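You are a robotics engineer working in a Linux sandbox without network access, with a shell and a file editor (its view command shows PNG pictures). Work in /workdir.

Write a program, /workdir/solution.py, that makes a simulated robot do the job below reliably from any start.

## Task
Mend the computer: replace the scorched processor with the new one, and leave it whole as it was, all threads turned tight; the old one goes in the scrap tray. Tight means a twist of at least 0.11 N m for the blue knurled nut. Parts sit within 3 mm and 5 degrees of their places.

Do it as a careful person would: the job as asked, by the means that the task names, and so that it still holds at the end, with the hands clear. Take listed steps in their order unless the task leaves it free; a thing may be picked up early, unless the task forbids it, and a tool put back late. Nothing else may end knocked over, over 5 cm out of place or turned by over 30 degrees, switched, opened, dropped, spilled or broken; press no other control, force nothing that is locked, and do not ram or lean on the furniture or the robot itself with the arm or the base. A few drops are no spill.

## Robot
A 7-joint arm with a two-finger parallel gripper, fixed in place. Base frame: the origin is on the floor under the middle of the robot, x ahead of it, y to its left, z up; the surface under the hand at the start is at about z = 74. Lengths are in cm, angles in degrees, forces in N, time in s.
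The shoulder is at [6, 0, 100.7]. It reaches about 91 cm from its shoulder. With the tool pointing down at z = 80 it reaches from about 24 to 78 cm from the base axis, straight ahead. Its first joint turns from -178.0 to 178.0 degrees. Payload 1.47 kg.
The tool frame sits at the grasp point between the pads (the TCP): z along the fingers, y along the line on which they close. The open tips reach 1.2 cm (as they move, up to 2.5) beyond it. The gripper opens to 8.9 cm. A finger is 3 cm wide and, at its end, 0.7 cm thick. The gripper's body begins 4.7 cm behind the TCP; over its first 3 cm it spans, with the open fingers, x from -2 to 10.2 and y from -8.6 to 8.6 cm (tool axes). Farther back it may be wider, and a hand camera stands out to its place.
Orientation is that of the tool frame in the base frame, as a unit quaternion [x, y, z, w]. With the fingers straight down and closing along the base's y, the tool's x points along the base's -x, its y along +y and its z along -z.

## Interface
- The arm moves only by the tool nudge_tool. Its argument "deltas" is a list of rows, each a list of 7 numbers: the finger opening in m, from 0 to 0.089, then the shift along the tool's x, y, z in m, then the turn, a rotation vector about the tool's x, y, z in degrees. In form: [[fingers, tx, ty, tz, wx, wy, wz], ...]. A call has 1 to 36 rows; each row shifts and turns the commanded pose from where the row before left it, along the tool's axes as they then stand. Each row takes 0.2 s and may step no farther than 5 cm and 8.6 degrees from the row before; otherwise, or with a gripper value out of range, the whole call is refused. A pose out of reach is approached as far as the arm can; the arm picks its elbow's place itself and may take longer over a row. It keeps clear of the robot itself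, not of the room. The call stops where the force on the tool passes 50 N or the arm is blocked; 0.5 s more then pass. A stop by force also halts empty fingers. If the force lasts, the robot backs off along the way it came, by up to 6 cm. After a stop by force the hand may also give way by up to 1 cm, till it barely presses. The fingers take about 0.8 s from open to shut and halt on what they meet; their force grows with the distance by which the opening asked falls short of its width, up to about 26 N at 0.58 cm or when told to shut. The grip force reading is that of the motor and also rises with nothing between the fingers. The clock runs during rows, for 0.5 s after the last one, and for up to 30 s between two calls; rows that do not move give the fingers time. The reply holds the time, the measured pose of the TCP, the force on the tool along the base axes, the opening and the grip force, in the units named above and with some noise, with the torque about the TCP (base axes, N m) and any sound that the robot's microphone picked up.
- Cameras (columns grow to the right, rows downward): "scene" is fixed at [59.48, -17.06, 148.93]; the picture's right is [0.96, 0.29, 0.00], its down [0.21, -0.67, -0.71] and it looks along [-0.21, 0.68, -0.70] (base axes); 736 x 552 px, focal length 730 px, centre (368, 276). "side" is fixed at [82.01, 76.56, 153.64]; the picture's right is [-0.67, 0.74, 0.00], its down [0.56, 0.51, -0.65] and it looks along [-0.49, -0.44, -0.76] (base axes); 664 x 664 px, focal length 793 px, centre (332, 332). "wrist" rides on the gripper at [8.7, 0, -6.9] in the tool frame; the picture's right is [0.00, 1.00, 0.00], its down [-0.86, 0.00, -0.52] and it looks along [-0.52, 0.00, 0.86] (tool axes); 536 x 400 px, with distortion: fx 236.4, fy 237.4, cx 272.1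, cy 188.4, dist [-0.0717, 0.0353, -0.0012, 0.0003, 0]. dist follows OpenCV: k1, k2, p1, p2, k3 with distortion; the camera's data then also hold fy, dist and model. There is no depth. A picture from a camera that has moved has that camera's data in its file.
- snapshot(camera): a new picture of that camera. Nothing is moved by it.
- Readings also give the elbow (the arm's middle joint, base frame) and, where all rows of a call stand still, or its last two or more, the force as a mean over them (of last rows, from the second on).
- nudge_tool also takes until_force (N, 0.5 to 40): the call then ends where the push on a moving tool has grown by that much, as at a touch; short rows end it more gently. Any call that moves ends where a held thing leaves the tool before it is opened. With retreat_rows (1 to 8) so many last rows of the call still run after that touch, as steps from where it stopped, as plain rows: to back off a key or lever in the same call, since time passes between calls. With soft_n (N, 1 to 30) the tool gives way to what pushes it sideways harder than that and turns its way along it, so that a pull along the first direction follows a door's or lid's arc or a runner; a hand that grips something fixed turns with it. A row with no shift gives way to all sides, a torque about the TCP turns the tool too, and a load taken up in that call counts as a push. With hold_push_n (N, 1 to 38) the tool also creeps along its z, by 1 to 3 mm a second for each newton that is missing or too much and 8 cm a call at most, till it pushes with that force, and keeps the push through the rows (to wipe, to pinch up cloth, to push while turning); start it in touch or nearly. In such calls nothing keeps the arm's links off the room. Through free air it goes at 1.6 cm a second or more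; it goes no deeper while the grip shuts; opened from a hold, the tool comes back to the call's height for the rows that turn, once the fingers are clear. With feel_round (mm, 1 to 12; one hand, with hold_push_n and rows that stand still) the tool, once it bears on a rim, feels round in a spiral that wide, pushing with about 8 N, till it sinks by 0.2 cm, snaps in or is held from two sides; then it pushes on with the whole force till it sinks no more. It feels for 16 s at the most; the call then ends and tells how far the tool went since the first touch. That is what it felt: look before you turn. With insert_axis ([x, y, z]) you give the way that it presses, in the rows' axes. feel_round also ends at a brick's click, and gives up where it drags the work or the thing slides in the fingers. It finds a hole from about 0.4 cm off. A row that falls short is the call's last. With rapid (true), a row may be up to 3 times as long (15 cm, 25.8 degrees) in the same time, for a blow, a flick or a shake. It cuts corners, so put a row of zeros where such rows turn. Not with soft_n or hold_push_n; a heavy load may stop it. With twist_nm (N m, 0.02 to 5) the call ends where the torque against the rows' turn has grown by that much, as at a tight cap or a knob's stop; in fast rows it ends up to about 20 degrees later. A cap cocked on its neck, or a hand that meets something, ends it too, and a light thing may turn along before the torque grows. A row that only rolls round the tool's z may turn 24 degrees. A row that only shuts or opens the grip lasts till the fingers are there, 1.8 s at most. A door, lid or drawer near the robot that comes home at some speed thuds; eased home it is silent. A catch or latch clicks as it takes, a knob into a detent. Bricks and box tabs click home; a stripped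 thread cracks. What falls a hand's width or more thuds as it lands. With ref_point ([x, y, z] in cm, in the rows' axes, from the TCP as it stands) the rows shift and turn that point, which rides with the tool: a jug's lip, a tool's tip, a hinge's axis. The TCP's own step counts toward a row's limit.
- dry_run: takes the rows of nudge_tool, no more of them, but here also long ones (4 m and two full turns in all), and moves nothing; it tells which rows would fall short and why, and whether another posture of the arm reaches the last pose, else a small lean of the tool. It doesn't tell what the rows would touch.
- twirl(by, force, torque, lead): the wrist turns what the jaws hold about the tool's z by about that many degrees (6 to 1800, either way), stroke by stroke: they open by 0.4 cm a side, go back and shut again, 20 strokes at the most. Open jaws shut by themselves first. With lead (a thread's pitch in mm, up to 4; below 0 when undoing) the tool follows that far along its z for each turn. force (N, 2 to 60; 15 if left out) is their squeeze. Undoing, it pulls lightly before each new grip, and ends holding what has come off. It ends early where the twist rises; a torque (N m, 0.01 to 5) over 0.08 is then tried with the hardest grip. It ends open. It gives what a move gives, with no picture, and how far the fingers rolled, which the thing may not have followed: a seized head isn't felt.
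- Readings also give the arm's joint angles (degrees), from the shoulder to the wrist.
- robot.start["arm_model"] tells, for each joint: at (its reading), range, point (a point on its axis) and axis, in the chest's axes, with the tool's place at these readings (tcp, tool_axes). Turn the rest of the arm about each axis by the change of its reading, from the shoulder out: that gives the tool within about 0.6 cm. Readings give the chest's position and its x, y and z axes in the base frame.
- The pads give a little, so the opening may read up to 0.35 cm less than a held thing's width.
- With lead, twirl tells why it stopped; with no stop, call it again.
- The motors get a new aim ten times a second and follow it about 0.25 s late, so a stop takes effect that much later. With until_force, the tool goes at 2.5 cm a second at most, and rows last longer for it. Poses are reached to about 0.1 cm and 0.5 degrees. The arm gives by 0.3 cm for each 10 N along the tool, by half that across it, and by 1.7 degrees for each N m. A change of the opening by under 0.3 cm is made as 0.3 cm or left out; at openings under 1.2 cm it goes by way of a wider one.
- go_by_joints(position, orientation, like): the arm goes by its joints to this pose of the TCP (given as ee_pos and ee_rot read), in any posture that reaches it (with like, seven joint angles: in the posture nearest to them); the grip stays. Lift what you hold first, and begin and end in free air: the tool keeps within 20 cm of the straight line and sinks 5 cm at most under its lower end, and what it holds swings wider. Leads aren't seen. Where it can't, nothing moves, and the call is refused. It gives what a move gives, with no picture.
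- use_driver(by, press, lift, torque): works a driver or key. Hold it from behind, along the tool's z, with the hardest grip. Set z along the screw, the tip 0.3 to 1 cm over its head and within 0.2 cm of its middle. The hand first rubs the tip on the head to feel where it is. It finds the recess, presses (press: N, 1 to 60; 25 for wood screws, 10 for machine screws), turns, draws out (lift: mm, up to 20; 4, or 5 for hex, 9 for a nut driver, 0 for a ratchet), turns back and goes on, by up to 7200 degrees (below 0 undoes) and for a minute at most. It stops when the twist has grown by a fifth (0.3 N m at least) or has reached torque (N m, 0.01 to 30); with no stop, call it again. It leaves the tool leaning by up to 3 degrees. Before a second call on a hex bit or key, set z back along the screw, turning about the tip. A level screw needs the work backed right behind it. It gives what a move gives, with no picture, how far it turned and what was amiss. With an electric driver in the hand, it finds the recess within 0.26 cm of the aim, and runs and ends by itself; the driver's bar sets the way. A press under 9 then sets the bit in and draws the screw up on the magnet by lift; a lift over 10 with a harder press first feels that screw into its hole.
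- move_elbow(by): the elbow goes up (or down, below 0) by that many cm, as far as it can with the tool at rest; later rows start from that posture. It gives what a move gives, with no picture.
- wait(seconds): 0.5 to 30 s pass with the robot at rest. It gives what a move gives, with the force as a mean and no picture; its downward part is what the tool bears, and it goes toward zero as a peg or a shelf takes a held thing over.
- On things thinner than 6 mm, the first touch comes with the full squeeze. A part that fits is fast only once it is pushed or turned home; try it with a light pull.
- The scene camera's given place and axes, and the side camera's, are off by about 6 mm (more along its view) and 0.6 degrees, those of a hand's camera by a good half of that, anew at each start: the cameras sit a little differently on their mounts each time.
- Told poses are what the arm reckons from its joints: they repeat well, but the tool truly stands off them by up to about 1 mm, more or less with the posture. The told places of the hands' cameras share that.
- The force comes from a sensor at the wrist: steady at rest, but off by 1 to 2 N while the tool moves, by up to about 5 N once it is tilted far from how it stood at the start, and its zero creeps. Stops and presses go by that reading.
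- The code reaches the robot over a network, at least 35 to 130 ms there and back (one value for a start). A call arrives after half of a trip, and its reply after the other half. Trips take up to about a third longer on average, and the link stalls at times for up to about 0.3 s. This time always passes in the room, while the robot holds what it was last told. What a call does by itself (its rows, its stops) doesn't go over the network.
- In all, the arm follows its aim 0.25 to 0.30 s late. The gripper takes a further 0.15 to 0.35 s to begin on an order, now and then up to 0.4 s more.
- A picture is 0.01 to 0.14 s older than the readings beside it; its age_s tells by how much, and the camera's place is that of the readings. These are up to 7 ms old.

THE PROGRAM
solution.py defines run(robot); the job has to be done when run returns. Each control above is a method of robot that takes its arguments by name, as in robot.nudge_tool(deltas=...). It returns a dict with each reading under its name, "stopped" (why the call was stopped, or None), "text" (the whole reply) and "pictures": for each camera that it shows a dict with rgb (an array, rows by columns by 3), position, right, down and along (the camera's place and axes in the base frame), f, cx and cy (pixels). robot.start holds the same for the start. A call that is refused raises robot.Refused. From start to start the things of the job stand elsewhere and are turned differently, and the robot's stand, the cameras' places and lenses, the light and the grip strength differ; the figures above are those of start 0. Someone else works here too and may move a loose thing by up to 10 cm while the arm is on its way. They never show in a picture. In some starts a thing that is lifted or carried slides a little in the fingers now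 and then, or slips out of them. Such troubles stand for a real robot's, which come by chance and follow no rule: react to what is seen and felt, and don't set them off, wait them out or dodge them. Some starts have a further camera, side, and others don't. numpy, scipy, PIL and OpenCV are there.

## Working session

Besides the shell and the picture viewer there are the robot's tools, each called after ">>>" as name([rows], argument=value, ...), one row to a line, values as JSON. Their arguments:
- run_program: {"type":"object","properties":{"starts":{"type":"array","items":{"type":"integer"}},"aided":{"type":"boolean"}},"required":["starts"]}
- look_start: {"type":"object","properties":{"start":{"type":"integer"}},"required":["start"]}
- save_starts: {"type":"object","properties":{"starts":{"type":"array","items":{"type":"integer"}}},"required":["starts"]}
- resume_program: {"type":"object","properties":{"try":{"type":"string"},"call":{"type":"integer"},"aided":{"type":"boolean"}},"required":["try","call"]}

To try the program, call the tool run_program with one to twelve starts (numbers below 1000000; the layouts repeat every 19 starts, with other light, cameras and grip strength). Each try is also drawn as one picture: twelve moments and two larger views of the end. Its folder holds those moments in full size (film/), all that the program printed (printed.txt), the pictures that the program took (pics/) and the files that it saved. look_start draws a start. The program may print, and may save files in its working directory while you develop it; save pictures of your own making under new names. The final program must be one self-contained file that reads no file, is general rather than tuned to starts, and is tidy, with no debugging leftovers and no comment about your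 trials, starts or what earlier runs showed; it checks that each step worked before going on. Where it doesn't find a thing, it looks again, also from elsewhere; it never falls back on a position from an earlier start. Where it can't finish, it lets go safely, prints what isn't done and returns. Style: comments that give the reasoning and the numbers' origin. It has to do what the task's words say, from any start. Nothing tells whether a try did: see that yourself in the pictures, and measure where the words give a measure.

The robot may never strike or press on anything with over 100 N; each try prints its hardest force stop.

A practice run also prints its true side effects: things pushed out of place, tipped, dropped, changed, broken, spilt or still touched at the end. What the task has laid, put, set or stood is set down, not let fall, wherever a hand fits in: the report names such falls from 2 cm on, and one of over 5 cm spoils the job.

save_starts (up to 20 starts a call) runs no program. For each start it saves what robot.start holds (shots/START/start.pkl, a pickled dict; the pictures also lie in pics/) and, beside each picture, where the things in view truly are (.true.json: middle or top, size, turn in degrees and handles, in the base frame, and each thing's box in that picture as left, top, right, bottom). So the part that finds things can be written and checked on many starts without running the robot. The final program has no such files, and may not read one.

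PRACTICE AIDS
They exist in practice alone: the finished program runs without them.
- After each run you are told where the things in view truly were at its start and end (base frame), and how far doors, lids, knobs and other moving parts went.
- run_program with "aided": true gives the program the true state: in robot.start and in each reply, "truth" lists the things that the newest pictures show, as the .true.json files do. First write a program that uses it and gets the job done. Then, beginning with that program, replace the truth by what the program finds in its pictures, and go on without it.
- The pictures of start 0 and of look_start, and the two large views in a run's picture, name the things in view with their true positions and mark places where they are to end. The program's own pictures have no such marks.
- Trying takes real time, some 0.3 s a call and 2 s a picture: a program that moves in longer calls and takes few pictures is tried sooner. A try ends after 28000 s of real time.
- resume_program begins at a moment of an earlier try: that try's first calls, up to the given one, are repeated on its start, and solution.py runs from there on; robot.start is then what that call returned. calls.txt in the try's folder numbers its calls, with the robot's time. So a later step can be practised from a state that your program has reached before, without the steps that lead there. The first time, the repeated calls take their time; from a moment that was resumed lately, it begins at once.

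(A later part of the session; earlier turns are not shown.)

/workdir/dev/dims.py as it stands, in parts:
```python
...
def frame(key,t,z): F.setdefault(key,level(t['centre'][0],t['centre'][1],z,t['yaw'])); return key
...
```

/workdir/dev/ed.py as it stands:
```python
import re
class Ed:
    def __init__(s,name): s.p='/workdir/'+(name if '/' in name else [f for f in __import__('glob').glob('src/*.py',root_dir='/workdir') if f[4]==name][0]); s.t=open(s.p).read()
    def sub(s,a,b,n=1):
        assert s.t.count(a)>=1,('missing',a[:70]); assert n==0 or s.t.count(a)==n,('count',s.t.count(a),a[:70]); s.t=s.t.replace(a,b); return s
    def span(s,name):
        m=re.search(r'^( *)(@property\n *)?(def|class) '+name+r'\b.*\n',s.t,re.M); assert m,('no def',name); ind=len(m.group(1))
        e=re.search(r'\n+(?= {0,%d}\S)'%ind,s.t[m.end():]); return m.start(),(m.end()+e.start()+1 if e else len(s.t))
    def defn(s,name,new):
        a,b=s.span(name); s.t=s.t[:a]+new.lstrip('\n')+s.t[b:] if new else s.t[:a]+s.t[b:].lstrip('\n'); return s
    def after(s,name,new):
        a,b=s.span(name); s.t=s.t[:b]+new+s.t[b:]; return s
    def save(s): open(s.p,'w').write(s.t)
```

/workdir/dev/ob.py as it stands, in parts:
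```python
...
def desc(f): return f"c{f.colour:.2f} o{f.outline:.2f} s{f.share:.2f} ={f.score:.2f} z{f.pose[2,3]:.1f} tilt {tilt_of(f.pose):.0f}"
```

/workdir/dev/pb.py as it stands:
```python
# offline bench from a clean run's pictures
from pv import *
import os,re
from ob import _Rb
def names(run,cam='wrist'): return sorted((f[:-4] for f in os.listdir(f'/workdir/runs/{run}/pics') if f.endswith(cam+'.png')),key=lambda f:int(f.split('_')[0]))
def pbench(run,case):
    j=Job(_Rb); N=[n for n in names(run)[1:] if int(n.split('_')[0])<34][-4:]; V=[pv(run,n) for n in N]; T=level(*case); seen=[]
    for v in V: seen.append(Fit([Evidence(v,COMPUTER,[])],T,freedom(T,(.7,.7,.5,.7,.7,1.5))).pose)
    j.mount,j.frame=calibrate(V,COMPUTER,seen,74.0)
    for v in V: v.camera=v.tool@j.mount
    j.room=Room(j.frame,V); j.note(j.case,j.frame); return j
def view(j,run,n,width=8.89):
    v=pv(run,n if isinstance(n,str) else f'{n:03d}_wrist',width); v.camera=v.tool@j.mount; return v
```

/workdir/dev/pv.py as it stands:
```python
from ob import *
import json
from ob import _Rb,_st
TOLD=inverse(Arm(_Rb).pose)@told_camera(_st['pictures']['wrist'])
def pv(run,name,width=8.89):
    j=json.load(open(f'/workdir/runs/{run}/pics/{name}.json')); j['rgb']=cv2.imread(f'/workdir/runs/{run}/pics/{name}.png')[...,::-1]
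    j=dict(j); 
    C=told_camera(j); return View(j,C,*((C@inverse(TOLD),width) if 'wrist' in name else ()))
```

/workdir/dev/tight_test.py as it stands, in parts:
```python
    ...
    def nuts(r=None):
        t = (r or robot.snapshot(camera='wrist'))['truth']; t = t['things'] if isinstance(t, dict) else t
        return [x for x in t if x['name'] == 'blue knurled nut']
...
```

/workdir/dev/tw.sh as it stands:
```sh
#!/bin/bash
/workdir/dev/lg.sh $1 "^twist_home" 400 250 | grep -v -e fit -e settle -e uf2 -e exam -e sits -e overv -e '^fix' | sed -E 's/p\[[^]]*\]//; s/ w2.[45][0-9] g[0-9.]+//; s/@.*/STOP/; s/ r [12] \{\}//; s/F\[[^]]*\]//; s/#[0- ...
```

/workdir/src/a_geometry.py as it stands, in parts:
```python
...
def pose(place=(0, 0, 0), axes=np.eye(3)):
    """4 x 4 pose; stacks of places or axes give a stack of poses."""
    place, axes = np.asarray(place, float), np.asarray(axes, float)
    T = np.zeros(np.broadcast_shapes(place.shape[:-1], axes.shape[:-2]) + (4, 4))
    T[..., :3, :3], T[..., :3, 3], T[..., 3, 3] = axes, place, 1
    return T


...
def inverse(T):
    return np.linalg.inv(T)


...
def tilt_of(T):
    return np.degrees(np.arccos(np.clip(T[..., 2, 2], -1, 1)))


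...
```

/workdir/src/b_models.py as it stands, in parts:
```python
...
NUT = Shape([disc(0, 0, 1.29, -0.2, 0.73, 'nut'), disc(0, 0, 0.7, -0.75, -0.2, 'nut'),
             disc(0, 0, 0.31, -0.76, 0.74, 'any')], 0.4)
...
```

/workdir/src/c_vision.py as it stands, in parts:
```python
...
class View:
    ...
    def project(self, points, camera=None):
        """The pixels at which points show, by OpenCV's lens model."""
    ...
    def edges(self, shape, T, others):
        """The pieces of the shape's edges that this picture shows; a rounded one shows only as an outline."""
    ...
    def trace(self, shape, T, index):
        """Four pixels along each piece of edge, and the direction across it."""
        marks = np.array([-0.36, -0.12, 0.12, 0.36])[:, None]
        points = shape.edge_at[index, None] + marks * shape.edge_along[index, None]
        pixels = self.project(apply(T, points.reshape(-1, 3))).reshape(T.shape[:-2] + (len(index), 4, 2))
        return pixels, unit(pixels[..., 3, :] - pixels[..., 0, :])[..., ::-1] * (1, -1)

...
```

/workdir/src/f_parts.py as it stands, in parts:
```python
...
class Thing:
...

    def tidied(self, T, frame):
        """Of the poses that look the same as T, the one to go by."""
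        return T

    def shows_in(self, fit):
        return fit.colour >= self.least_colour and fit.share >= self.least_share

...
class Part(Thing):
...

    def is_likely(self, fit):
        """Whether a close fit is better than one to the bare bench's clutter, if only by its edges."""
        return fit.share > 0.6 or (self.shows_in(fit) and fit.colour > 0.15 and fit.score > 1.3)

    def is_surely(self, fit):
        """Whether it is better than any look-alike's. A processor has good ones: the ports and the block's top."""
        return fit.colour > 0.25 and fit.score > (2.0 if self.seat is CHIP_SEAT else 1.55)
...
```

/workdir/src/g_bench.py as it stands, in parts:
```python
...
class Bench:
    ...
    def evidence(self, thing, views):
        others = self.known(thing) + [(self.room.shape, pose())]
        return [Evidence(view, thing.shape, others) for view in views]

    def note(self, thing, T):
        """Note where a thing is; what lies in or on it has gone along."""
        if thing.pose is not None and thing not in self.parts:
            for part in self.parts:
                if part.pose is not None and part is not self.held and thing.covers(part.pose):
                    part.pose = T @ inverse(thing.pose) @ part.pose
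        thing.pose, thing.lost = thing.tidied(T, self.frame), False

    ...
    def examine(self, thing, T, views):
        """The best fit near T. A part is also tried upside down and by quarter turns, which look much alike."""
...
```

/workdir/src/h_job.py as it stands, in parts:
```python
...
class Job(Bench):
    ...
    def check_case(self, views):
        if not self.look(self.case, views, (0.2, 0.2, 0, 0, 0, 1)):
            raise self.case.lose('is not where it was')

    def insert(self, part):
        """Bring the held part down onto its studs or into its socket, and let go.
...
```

```bash
cd /workdir && python3 - <<'E'
import sys; sys.path.insert(0,'/workdir/dev')
from ed import Ed
f=Ed('f')
f.defn('is_likely','''
    def is_likely(self, fit):
        """Whether a close fit is better than one to the bare bench's clutter."""
        return self.shows_in(fit) and fit.colour > 0.15 and fit.score > 1.3
''')
f.sub('''    def tidied(self, T, frame):
        """Its u is the level axis''','''    def is_likely(self, fit):
        """The board can have nearly its colour, but nothing else has its edges."""
        return fit.share > 0.6 or super().is_likely(fit)

    def tidied(self, T, frame):
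        """Its u is the level axis''').save()
E
cd dev && cat > t35.py <<'E'
from pb import *
run='035_start224'; j=pbench(run,(44.2,44.2,74,-45))
for p in (j.new,j.block,j.fan,*j.nuts): j.note(p,j.frame@p.seat)
ims=[]
for nut,ns in ((j.nuts[0],(767,770,774)),(j.nuts[1],(777,780,783))):
    V=[view(j,run,n) for n in ns]; j.check_case(V); E=j.evidence(nut,V); T=nut.pose
    f=j.examine(nut,T,V); off=inverse(j.case.pose@nut.seat)@f.pose; print(desc(f),off[:3,3],tilt_of(off))
    for v in V:
        k=4; im=cv2.resize(np.uint8(np.clip(v.image*1.3,0,255)),None,fx=k,fy=k,interpolation=cv2.INTER_CUBIC)
        px,_=v.trace(NUT,T,v.edges(NUT,T,E[0].others))
        for p in px.reshape(-1,2): cv2.circle(im,tuple(((p+.5)*k-.5).round().astype(int).tolist()),1,(255,255,0),-1)
        c=(v.project(T[None,:3,3])[0]*k).astype(int); ims.append(im[c[1]-130:c[1]+130,c[0]-120:c[0]+120])
cv2.imwrite('../v/a224.png',np.hstack(ims)[...,::-1])
E
python3 t35.py
```

```text
c0.72 o0.59 s0.67 =2.27 z82.9 tilt 2 [ 0.01 -0.02 -0.09] 1.8249691996839046
c0.79 o0.60 s0.75 =2.45 z82.9 tilt 3 [-0.02 -0.05 -0.05] 3.4291726043286097
```

View /workdir/v/a224.png

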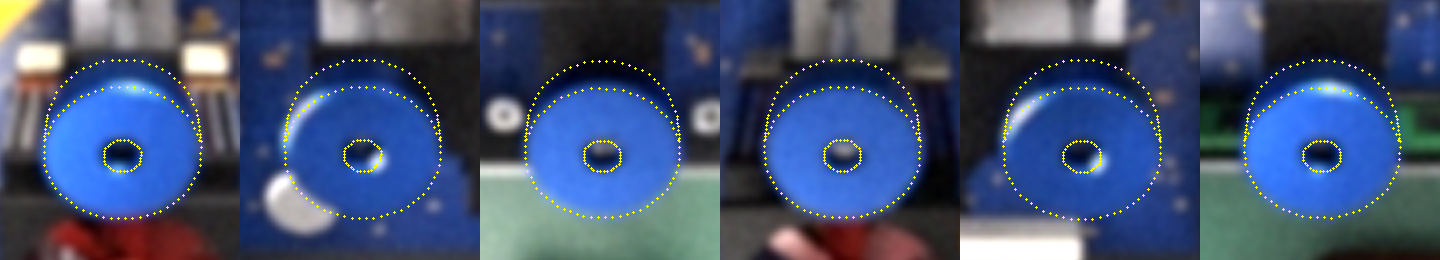

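```bash
cd /workdir && ls && wc -l src/* && cat build.sh && grep -n "sits_right" -n src/*
```

```text
build.sh
dev
pics
runs
shots
solution.py
src
src_bak_023
src_bak_030
start0
v
  230 src/a_geometry.py
   90 src/b_models.py
  190 src/c_vision.py
  140 src/d_search.py
  264 src/e_arm.py
  248 src/f_parts.py
  326 src/g_bench.py
  384 src/h_job.py
 1872 total
#!/bin/bash
# build.sh            -> the clean program;  build.sh dev [extra.py] -> with logging hooks
cd /workdir; cat src/*.py > solution.py
[ "$1" = dev ] && cat dev/hooks.py >> solution.py
[ -n "$2" ] && cat dev/$2 >> solution.py
python3 -m py_compile solution.py && rm -rf __pycache__
src/h_job.py:172:    def sits_right(self, part):
src/h_job.py:266:        if fitted and fitted[-1] not in self.nuts and not self.sits_right(fitted[-1]):
src/h_job.py:289:            if not self.sits_right(nut):
```

```bash
cd /workdir && cat src/h_job.py
```

```text
# ---------------------------------------------------------------- the job

PITCH = 0.08  # of the studs' thread; a nut sits on a little over six turns of it
STROKE = 240  # what the last joint turns at a time, 55 degrees short of each stop
TIGHT = 0.11  # N m, as asked


class Job(Bench):
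    def __init__(self, robot):
        super().__init__(robot)
        self.rng = np.random.default_rng(0)
        self.tight = self.done = False

    # ------------------------------------------------------------ taking up and putting down

    def planner(self, part):
        return Planner(self.arm, self.room.furnish(self.known(part)), part, self.rng)

    def hold_for(self, part):
        planner = self.planner(part)
        return planner.usual_hold(part.pose, self.headings[0]) or planner.any_hold(part.pose)

    def pick(self, part, hold):
        """Grip a part, after a last look at it from just above, and lift it free.

        A fallen part may show badly from there; if it has just been found, the fingers feel for it all the same.
        """
        if hold is None:
            self.shove(part)
            raise part.lose('could not be gripped where it lay')
        way = way_out(part.pose @ hold.tool)
        self.arm.open(hold.width + GAP)
        self.go(pose(4.5 * way) @ part.pose @ hold.tool)
        if not (self.look(part, [self.picture()]) or part.just_found):
            raise part.lose('is not where it was')
        tool = part.pose @ hold.tool
        self.arm.settle(pose((2 * part.body[2] + 0.3 if hold.usual else 4.5) * way) @ tool, 0.05)
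        if not (self.arm.feel_to(tool[2, 3], 0.25, way) and self.arm.shut_on(hold.width)):
            raise part.lose('was missed by the fingers')
        # The fingers push the part to the middle, but leave it as high and as far along as it was.
        self.take(part, hold._replace(tool=hold.tool @ pose((inverse(tool) @ self.arm.pose)[:3, 3] * (1, 0, 1))))
        self.lift()

    def shove(self, part):
        """Push a part into the open with the shut fingertips, too lightly to shift the case."""
        plan = self.planner(part).shove(part.pose)
        if plan:
            tool, push = plan
            self.arm.open(0)
            self.go(raised(tool, 2))
            self.arm.settle(raised(tool, 2), 0.05)
            if self.arm.feel_to(tool[2, 3], 0.15):
                self.arm.shift(push, 0.3, until_force=5)
                self.arm.shift(-0.3 * unit(push), 0.3)

    def take(self, part, hold):
        self.held, part.hold, part.home = part, hold, False
        part.grasp_seen = self.see_grasp(self.picture(), hold.tool, 1)

    def lift(self):
        """Draw the held part straight up, off the studs or out of the socket; 10 N would not lift the case."""
        points = apply(self.arm.pose @ inverse(self.held.hold.tool), self.held.points)
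        rise = 0.4 - self.room.furnish(self.known(self.held)).clearance(points, 0.15)
        if rise > 0.05 and not self.arm.shift(rise * UP, 0.5, until_force=10):
            raise Failed(f'the {self.held.name} is stuck')

    def let_go(self):
        """Open the fingers and draw them off."""
        if self.held:
            self.held.pose, self.held = self.arm.pose @ inverse(self.held.hold.tool), None
        if self.arm.asked < self.arm.width - 0.2 or self.arm.held_width:
            self.arm.open(min(self.arm.width + GAP, 8.89))
        self.arm.shift(4.5 * way_out(self.arm.pose), 1.0)

    def see_grasp(self, view, tool, doubt):
        """The tool's pose in the held part's frame as a picture has it, or None.

        A part can slide down and tip between the pads. One picture could not tell that from a shift across as well.
        """
        part, T, y = self.held, view.tool @ inverse(tool), view.tool[:3, 1]
        across = unit(np.cross(y, UP))
        axes = np.c_[across, y, np.cross(across, y)]
        fit = Fit(self.evidence(part, [view]), T, freedom(T, (0.02, 0.04, 0.3 * doubt, 0.5, 2 * doubt ** 2, 0.7), axes))
        return inverse(fit.pose) @ view.tool if part.shows_in(fit) else None

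    def check_grip(self, view):
        """See whether the part has slid or tipped between the pads.

        One picture at close range tells a change better than it tells the pose itself, so only the change is used.
        """
        part = self.held
        if part.grasp_seen is None:
            return
        for doubt in (1, 2.5):
            seen = self.see_grasp(view, part.grasp_seen, doubt)
            if seen is not None:
                change = seen @ inverse(part.grasp_seen)
                if length(change[:3, 3]) > 0.08 or tilt_of(change) > 2:
                    part.hold, part.grasp_seen = part.hold._replace(tool=change @ part.hold.tool), seen
                    part.pose = view.tool @ inverse(part.hold.tool)
                return

    def spot_for(self, part, point, radius, floor):
        """Where to let the held part go: as near to a point as there is room, and turned as little as may be."""
        spots, planner = self.places(point, radius, 1.0), self.planner(part)
        spots = spots[np.argsort(length((spots - point)[:, :2]))]
        yaw = yaw_of(self.arm.pose @ inverse(part.hold.rest @ part.hold.tool))
        simple = part.hold.usual or part is self.old
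        options = list(islice(planner.free_spots(spots, floor, yaw), 1 if simple else 12))
        if not options:
            raise Failed(f'there is no room to put the {part.name} down')
        return next((T for T in options if simple or planner.leads_on(T)), options[0])

    def set_down(self, part, T, into=None):
        """Lower the held part till it bears on a level floor, let go, and see how it lies."""
        self.go(raised(T @ part.hold.tool, 1.3))
        view = self.picture()
        self.check_grip(view)
        if into and self.has_moved(into, view):
            raise into.lose('has been moved')
        tool = T @ part.hold.tool
        self.arm.follow([raised(tool, 1.2)], 0.5)
        self.arm.feel_to(tool[2, 3] - 0.6, 0.08)
        self.let_go()
        self.note(part, T)
        part.lost = not (part.hold.usual and self.look(part, [self.picture()]))

    def lay_aside(self, part):
        self.set_down(part, self.spot_for(part, apply(self.frame, [(*part.spot, 0)])[0], 18, self.room.table))

    def check_case(self, views):
        if not self.look(self.case, views, (0.2, 0.2, 0, 0, 0, 1)):
            raise self.case.lose('is not where it was')

    def insert(self, part):
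        """Bring the held part down onto its studs or into its socket, and let go.

        The play is half a millimetre, so a miss is tried again, after a new look and a little to each side.
        """
        self.go(raised(self.case.pose @ part.seat @ part.hold.tool, part.entry + 1.2))
        for aside in np.array([(0, 0), (0, 0), (-1, 0), (1, 0), (0, 1), (0, -1), (-2, 0), (2, 0)]) * 0.07:
            view = self.picture()
            self.check_grip(view)
            self.check_case([view])
            T = self.case.pose @ level(*aside, 0) @ part.seat @ part.hold.tool
            self.arm.settle(raised(T, part.entry + 0.3), 0.025)
            if self.arm.feel_to(T[2, 3] + part.inside) and self.bed(part, T[2, 3]):
                self.held, part.home, part.pose = None, True, self.case.pose @ part.seat
                return
            self.arm.shift((T[2, 3] + part.entry + 1.2 - self.arm.z) * UP, 0.5)
        raise Failed(f'the {part.name} did not go in')

    def bed(self, part, z):
        """Lower a part that has entered till it bears; the tool is then at z. Tells whether it may be let go.

        Ears can catch on the studs. A circle as wide as their play frees them, under a push of 3 N.
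        """
        if part not in (self.fan, self.block):
            self.arm.feel_to(z - 0.3)
            return True
        for circles in range(4):
            if self.arm.z < z + 0.6 or self.arm.feel_to(z + 0.5, 0.3):
                self.arm.feel_to(z - 0.3)
            if self.arm.z < z + 0.09 or circles == 3:
                break
            middle = raised(self.arm.pose, -0.09)
            self.arm.follow([*pose(0.1 * TURNS[::3, :3, 0]) @ middle, middle], 0.06)
        return self.arm.z < z + 0.5

    def sits_right(self, part):
        """Whether a close look shows a part on its seat, well within the 3 mm and 5 degrees that are allowed."""
        views = self.close_views(part, part.pose)
        self.check_case(views)
        fit = self.examine(part, part.pose, views)
        off = inverse(self.case.pose @ part.seat) @ part.tidied(fit.pose, self.frame)
        return (part.shows_in(fit) and length(off[:3, 3]) < 0.25 and tilt_of(off) < 3.5
                and (part in self.nuts or abs(yaw_of(off)) < 4))

    # ------------------------------------------------------------ threads

    def straddle(self, nut):
        """Bring the open fingers round a nut on its stud. Gives the TCP's place for that nut when it is tight."""
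        self.arm.open(2 * nut.body[1] + GAP)
        self.go(raised(self.case.pose @ nut.seat @ nut.usual[0], 4.5))
        self.check_case([self.picture()])
        T = self.case.pose @ nut.seat @ nut.usual[0]
        self.arm.settle(raised(T, 2.3), 0.05)
        if not self.arm.feel_to(T[2, 3] + 0.2, 0.25):
            raise Failed('something is in the way of the fingers')
        return T[:3, 3]

    def regrip(self, nut, roll, place):
        """Open, turn the last joint back to an angle, and grip the nut anew. Gives the torque read without load."""
        self.arm.open(2 * nut.body[1] + GAP)
        self.arm.spin_by(roll - self.arm.roll)
        self.arm.follow([pose(place, hanging(attitude(self.arm.pose)[0]))], 1)
        idle = self.arm.twist
        if not self.arm.shut_on(2 * nut.body[1]):
            raise nut.lose('is not on its stud')
        return idle

    def comes_off(self, nut):
        """Whether a light pull draws the gripped nut off its stud; it is then in the hand."""
        if not self.arm.feel_to(self.arm.z + 0.5, 0.1):
            return False
        self.take(nut, Hold(nut.usual[0], 2 * nut.body[1], nut.rests[0], True))
        self.lift()
        return True

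    def unscrew(self, nut):
        """Turn a nut off its stud, rising with it. From the fifth turn on, it is tried after each stroke."""
        self.tight, place = False, self.straddle(nut)
        for stroke in range(15):
            self.regrip(nut, STROKE / 2, place + min(stroke, 9) * STROKE / 360 * PITCH * UP)
            self.arm.spin_by(-STROKE)
            if stroke >= 7 and self.comes_off(nut):
                return
        raise Failed('a nut did not come off')

    def run_on(self, nut):
        """Turn a nut by six turns, from its thread's start to just short of the fan, which one nut alone would tip."""
        place = (self.case.pose @ nut.seat @ nut.usual[0])[:3, 3]
        for stroke in range(9):
            self.regrip(nut, -STROKE / 2, place + (0.5 - stroke * STROKE / 360 * PITCH) * UP)
            self.arm.shift(-0.05 * UP, 1)  # about 1.5 N, for the thread to catch
            if not self.arm.spin_by(STROKE, twist_nm=0.12):
                break
        if self.comes_off(nut):
            raise Failed("a nut's thread did not catch")

    def twist_home(self, nut):
        """Turn a nut by 150 degrees at most. Tells whether it took a twist of 1.3 times what is asked.

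        Once it bears, the twist grows by up to 0.01 N m a degree, so the last of it is made in small steps.
        A reading scatters by 0.015 N m, so it takes two high ones.
        """
        idle, high = self.regrip(nut, -STROKE / 2, self.straddle(nut)), 0
        self.arm.spin_by(150, 7, twist_nm=0.1)
        for _ in range(int((150 - STROKE / 2 - self.arm.roll) / 4) - 2):
            self.arm.spin_by(4)
            nut.twist = self.arm.twist - idle
            high += nut.twist > 1.3 * TIGHT
            if high == 2:
                break
        self.let_go()
        return high == 2

    # ------------------------------------------------------------ the steps

    def take_out(self, part, hold=None):
        """Take a part from where it is: the scorched processor to the tray, any other to the mat."""
        if part.home and part in self.nuts:
            self.unscrew(part)
        else:
            self.pick(part, hold or self.hold_for(part))
        if part is self.old:
            self.set_down(part, self.spot_for(part, self.tray.pose[:3, 3], 4, self.room.table + 0.4), self.tray)
        else:
            self.lay_aside(part)

    def put_in(self, part):
        """Fit a part, once the one under it is seen to sit right. One that lies badly is first laid straight."""
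        fitted = [other for other in (self.new, self.block, self.fan, *self.nuts) if other.home]
        if fitted and fitted[-1] not in self.nuts and not self.sits_right(fitted[-1]):
            raise fitted[-1].lose('does not sit right')
        hold = self.hold_for(part)
        if hold is None or not hold.usual:
            self.take_out(part, hold)
            return
        self.pick(part, hold)
        self.insert(part)
        if part in self.nuts:
            self.run_on(part)
        self.let_go()

    def tighten(self):
        """Tighten the nuts by turns, so that the cooler stays level; then look at them.

        Turning one can ease the other, so it takes three tight ones in a row.
        """
        held = 0
        for nut in self.nuts * 10:
            held = held + 1 if self.twist_home(nut) else 0
            if held == 3:
                break
        for nut in self.nuts:
            if not self.sits_right(nut):
                self.take_out(nut)
                raise Failed('a nut did not go all the way down')
        if held < 3:
            raise Failed('the nuts did not get tight')
        self.tight = True

    @property
    def scrapped(self):
        old = self.old
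        return (not old.lost and not self.tray.lost and old is not self.held
                and self.tray.covers(old.pose) and old.pose[2, 3] < self.room.table + 2.3)

    @property
    def missing(self):
        """The parts that have yet to go in, in their order."""
        return [part for part in (self.new, self.block, self.fan, *self.nuts) if part.lost or not part.home]

    def left_to_do(self):
        steps = [] if self.scrapped else ['put the scorched processor in the scrap tray']
        steps += [f'fit the {part.name}' for part in self.missing]
        return steps + ([] if self.tight else ['tighten the nuts'])

    def advance(self):
        """Do the next step, going by how things lie.

        What has fallen into the case comes out first; if the stack is in the way of that, the stack comes off.
        """
        for part in self.parts:
            part.home &= not part.lost
        self.check_bench()
        strays = [part for part in self.parts if not part.home and self.case.covers(part.pose)]
        for part in strays:
            hold = self.hold_for(part)
            if hold:
                self.take_out(part, hold)
                return
        fitted = [part for part in (*self.nuts, self.fan, self.block) if part.home]
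        if fitted and (strays or self.old.home):
            self.take_out(fitted[0])
        elif strays or not self.scrapped:
            self.take_out((strays + [self.old])[0])
        elif self.missing:
            self.put_in(self.missing[0])
        elif not self.tight:
            self.tighten()
        else:
            self.done = True

    def free_hand(self):
        """After a mishap: lay down what is still held, if need be right below, and rise clear of what has fallen."""
        part = self.held
        if part and self.arm.held_width:
            try:
                self.lift()
                for thing in (self.case, self.tray):
                    if thing.lost:  # it may now stand where the part would go
                        self.rise()
                        self.find(thing)
                self.lay_aside(part)
            except Failed:
                if self.arm.held_width:
                    with suppress(Failed):
                        self.arm.feel_to(self.room.table, 0.15)
        if self.held:
            self.held.lost = True
        self.let_go()
        self.rise()

    def mend(self):
        """The job has a dozen steps; a mishap costs a few more. Six mishaps in a row end it.

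        A picture that shows nothing can leave a fit without data (ValueError), which is a mishap like any other.
        """
        mishaps = 0
        for _ in range(60):
            try:
                if self.room:
                    self.advance()
                else:
                    self.survey()
                mishaps = 0
            except (Failed, ValueError) as mishap:
                print(f'Mishap: {mishap}.')
                mishaps += 1
                with suppress(Failed, ValueError):
                    self.free_hand()
            if self.done or mishaps == 6:
                break


def run(robot):
    job = Job(robot)
    job.mend()
    left, twists = job.left_to_do(), ' and '.join(f'{nut.twist:.2f}' for nut in job.nuts)
    print(f"Not done: {'; '.join(left)}." if left else f'Done: the computer is mended; its nuts took {twists} N m.')
```

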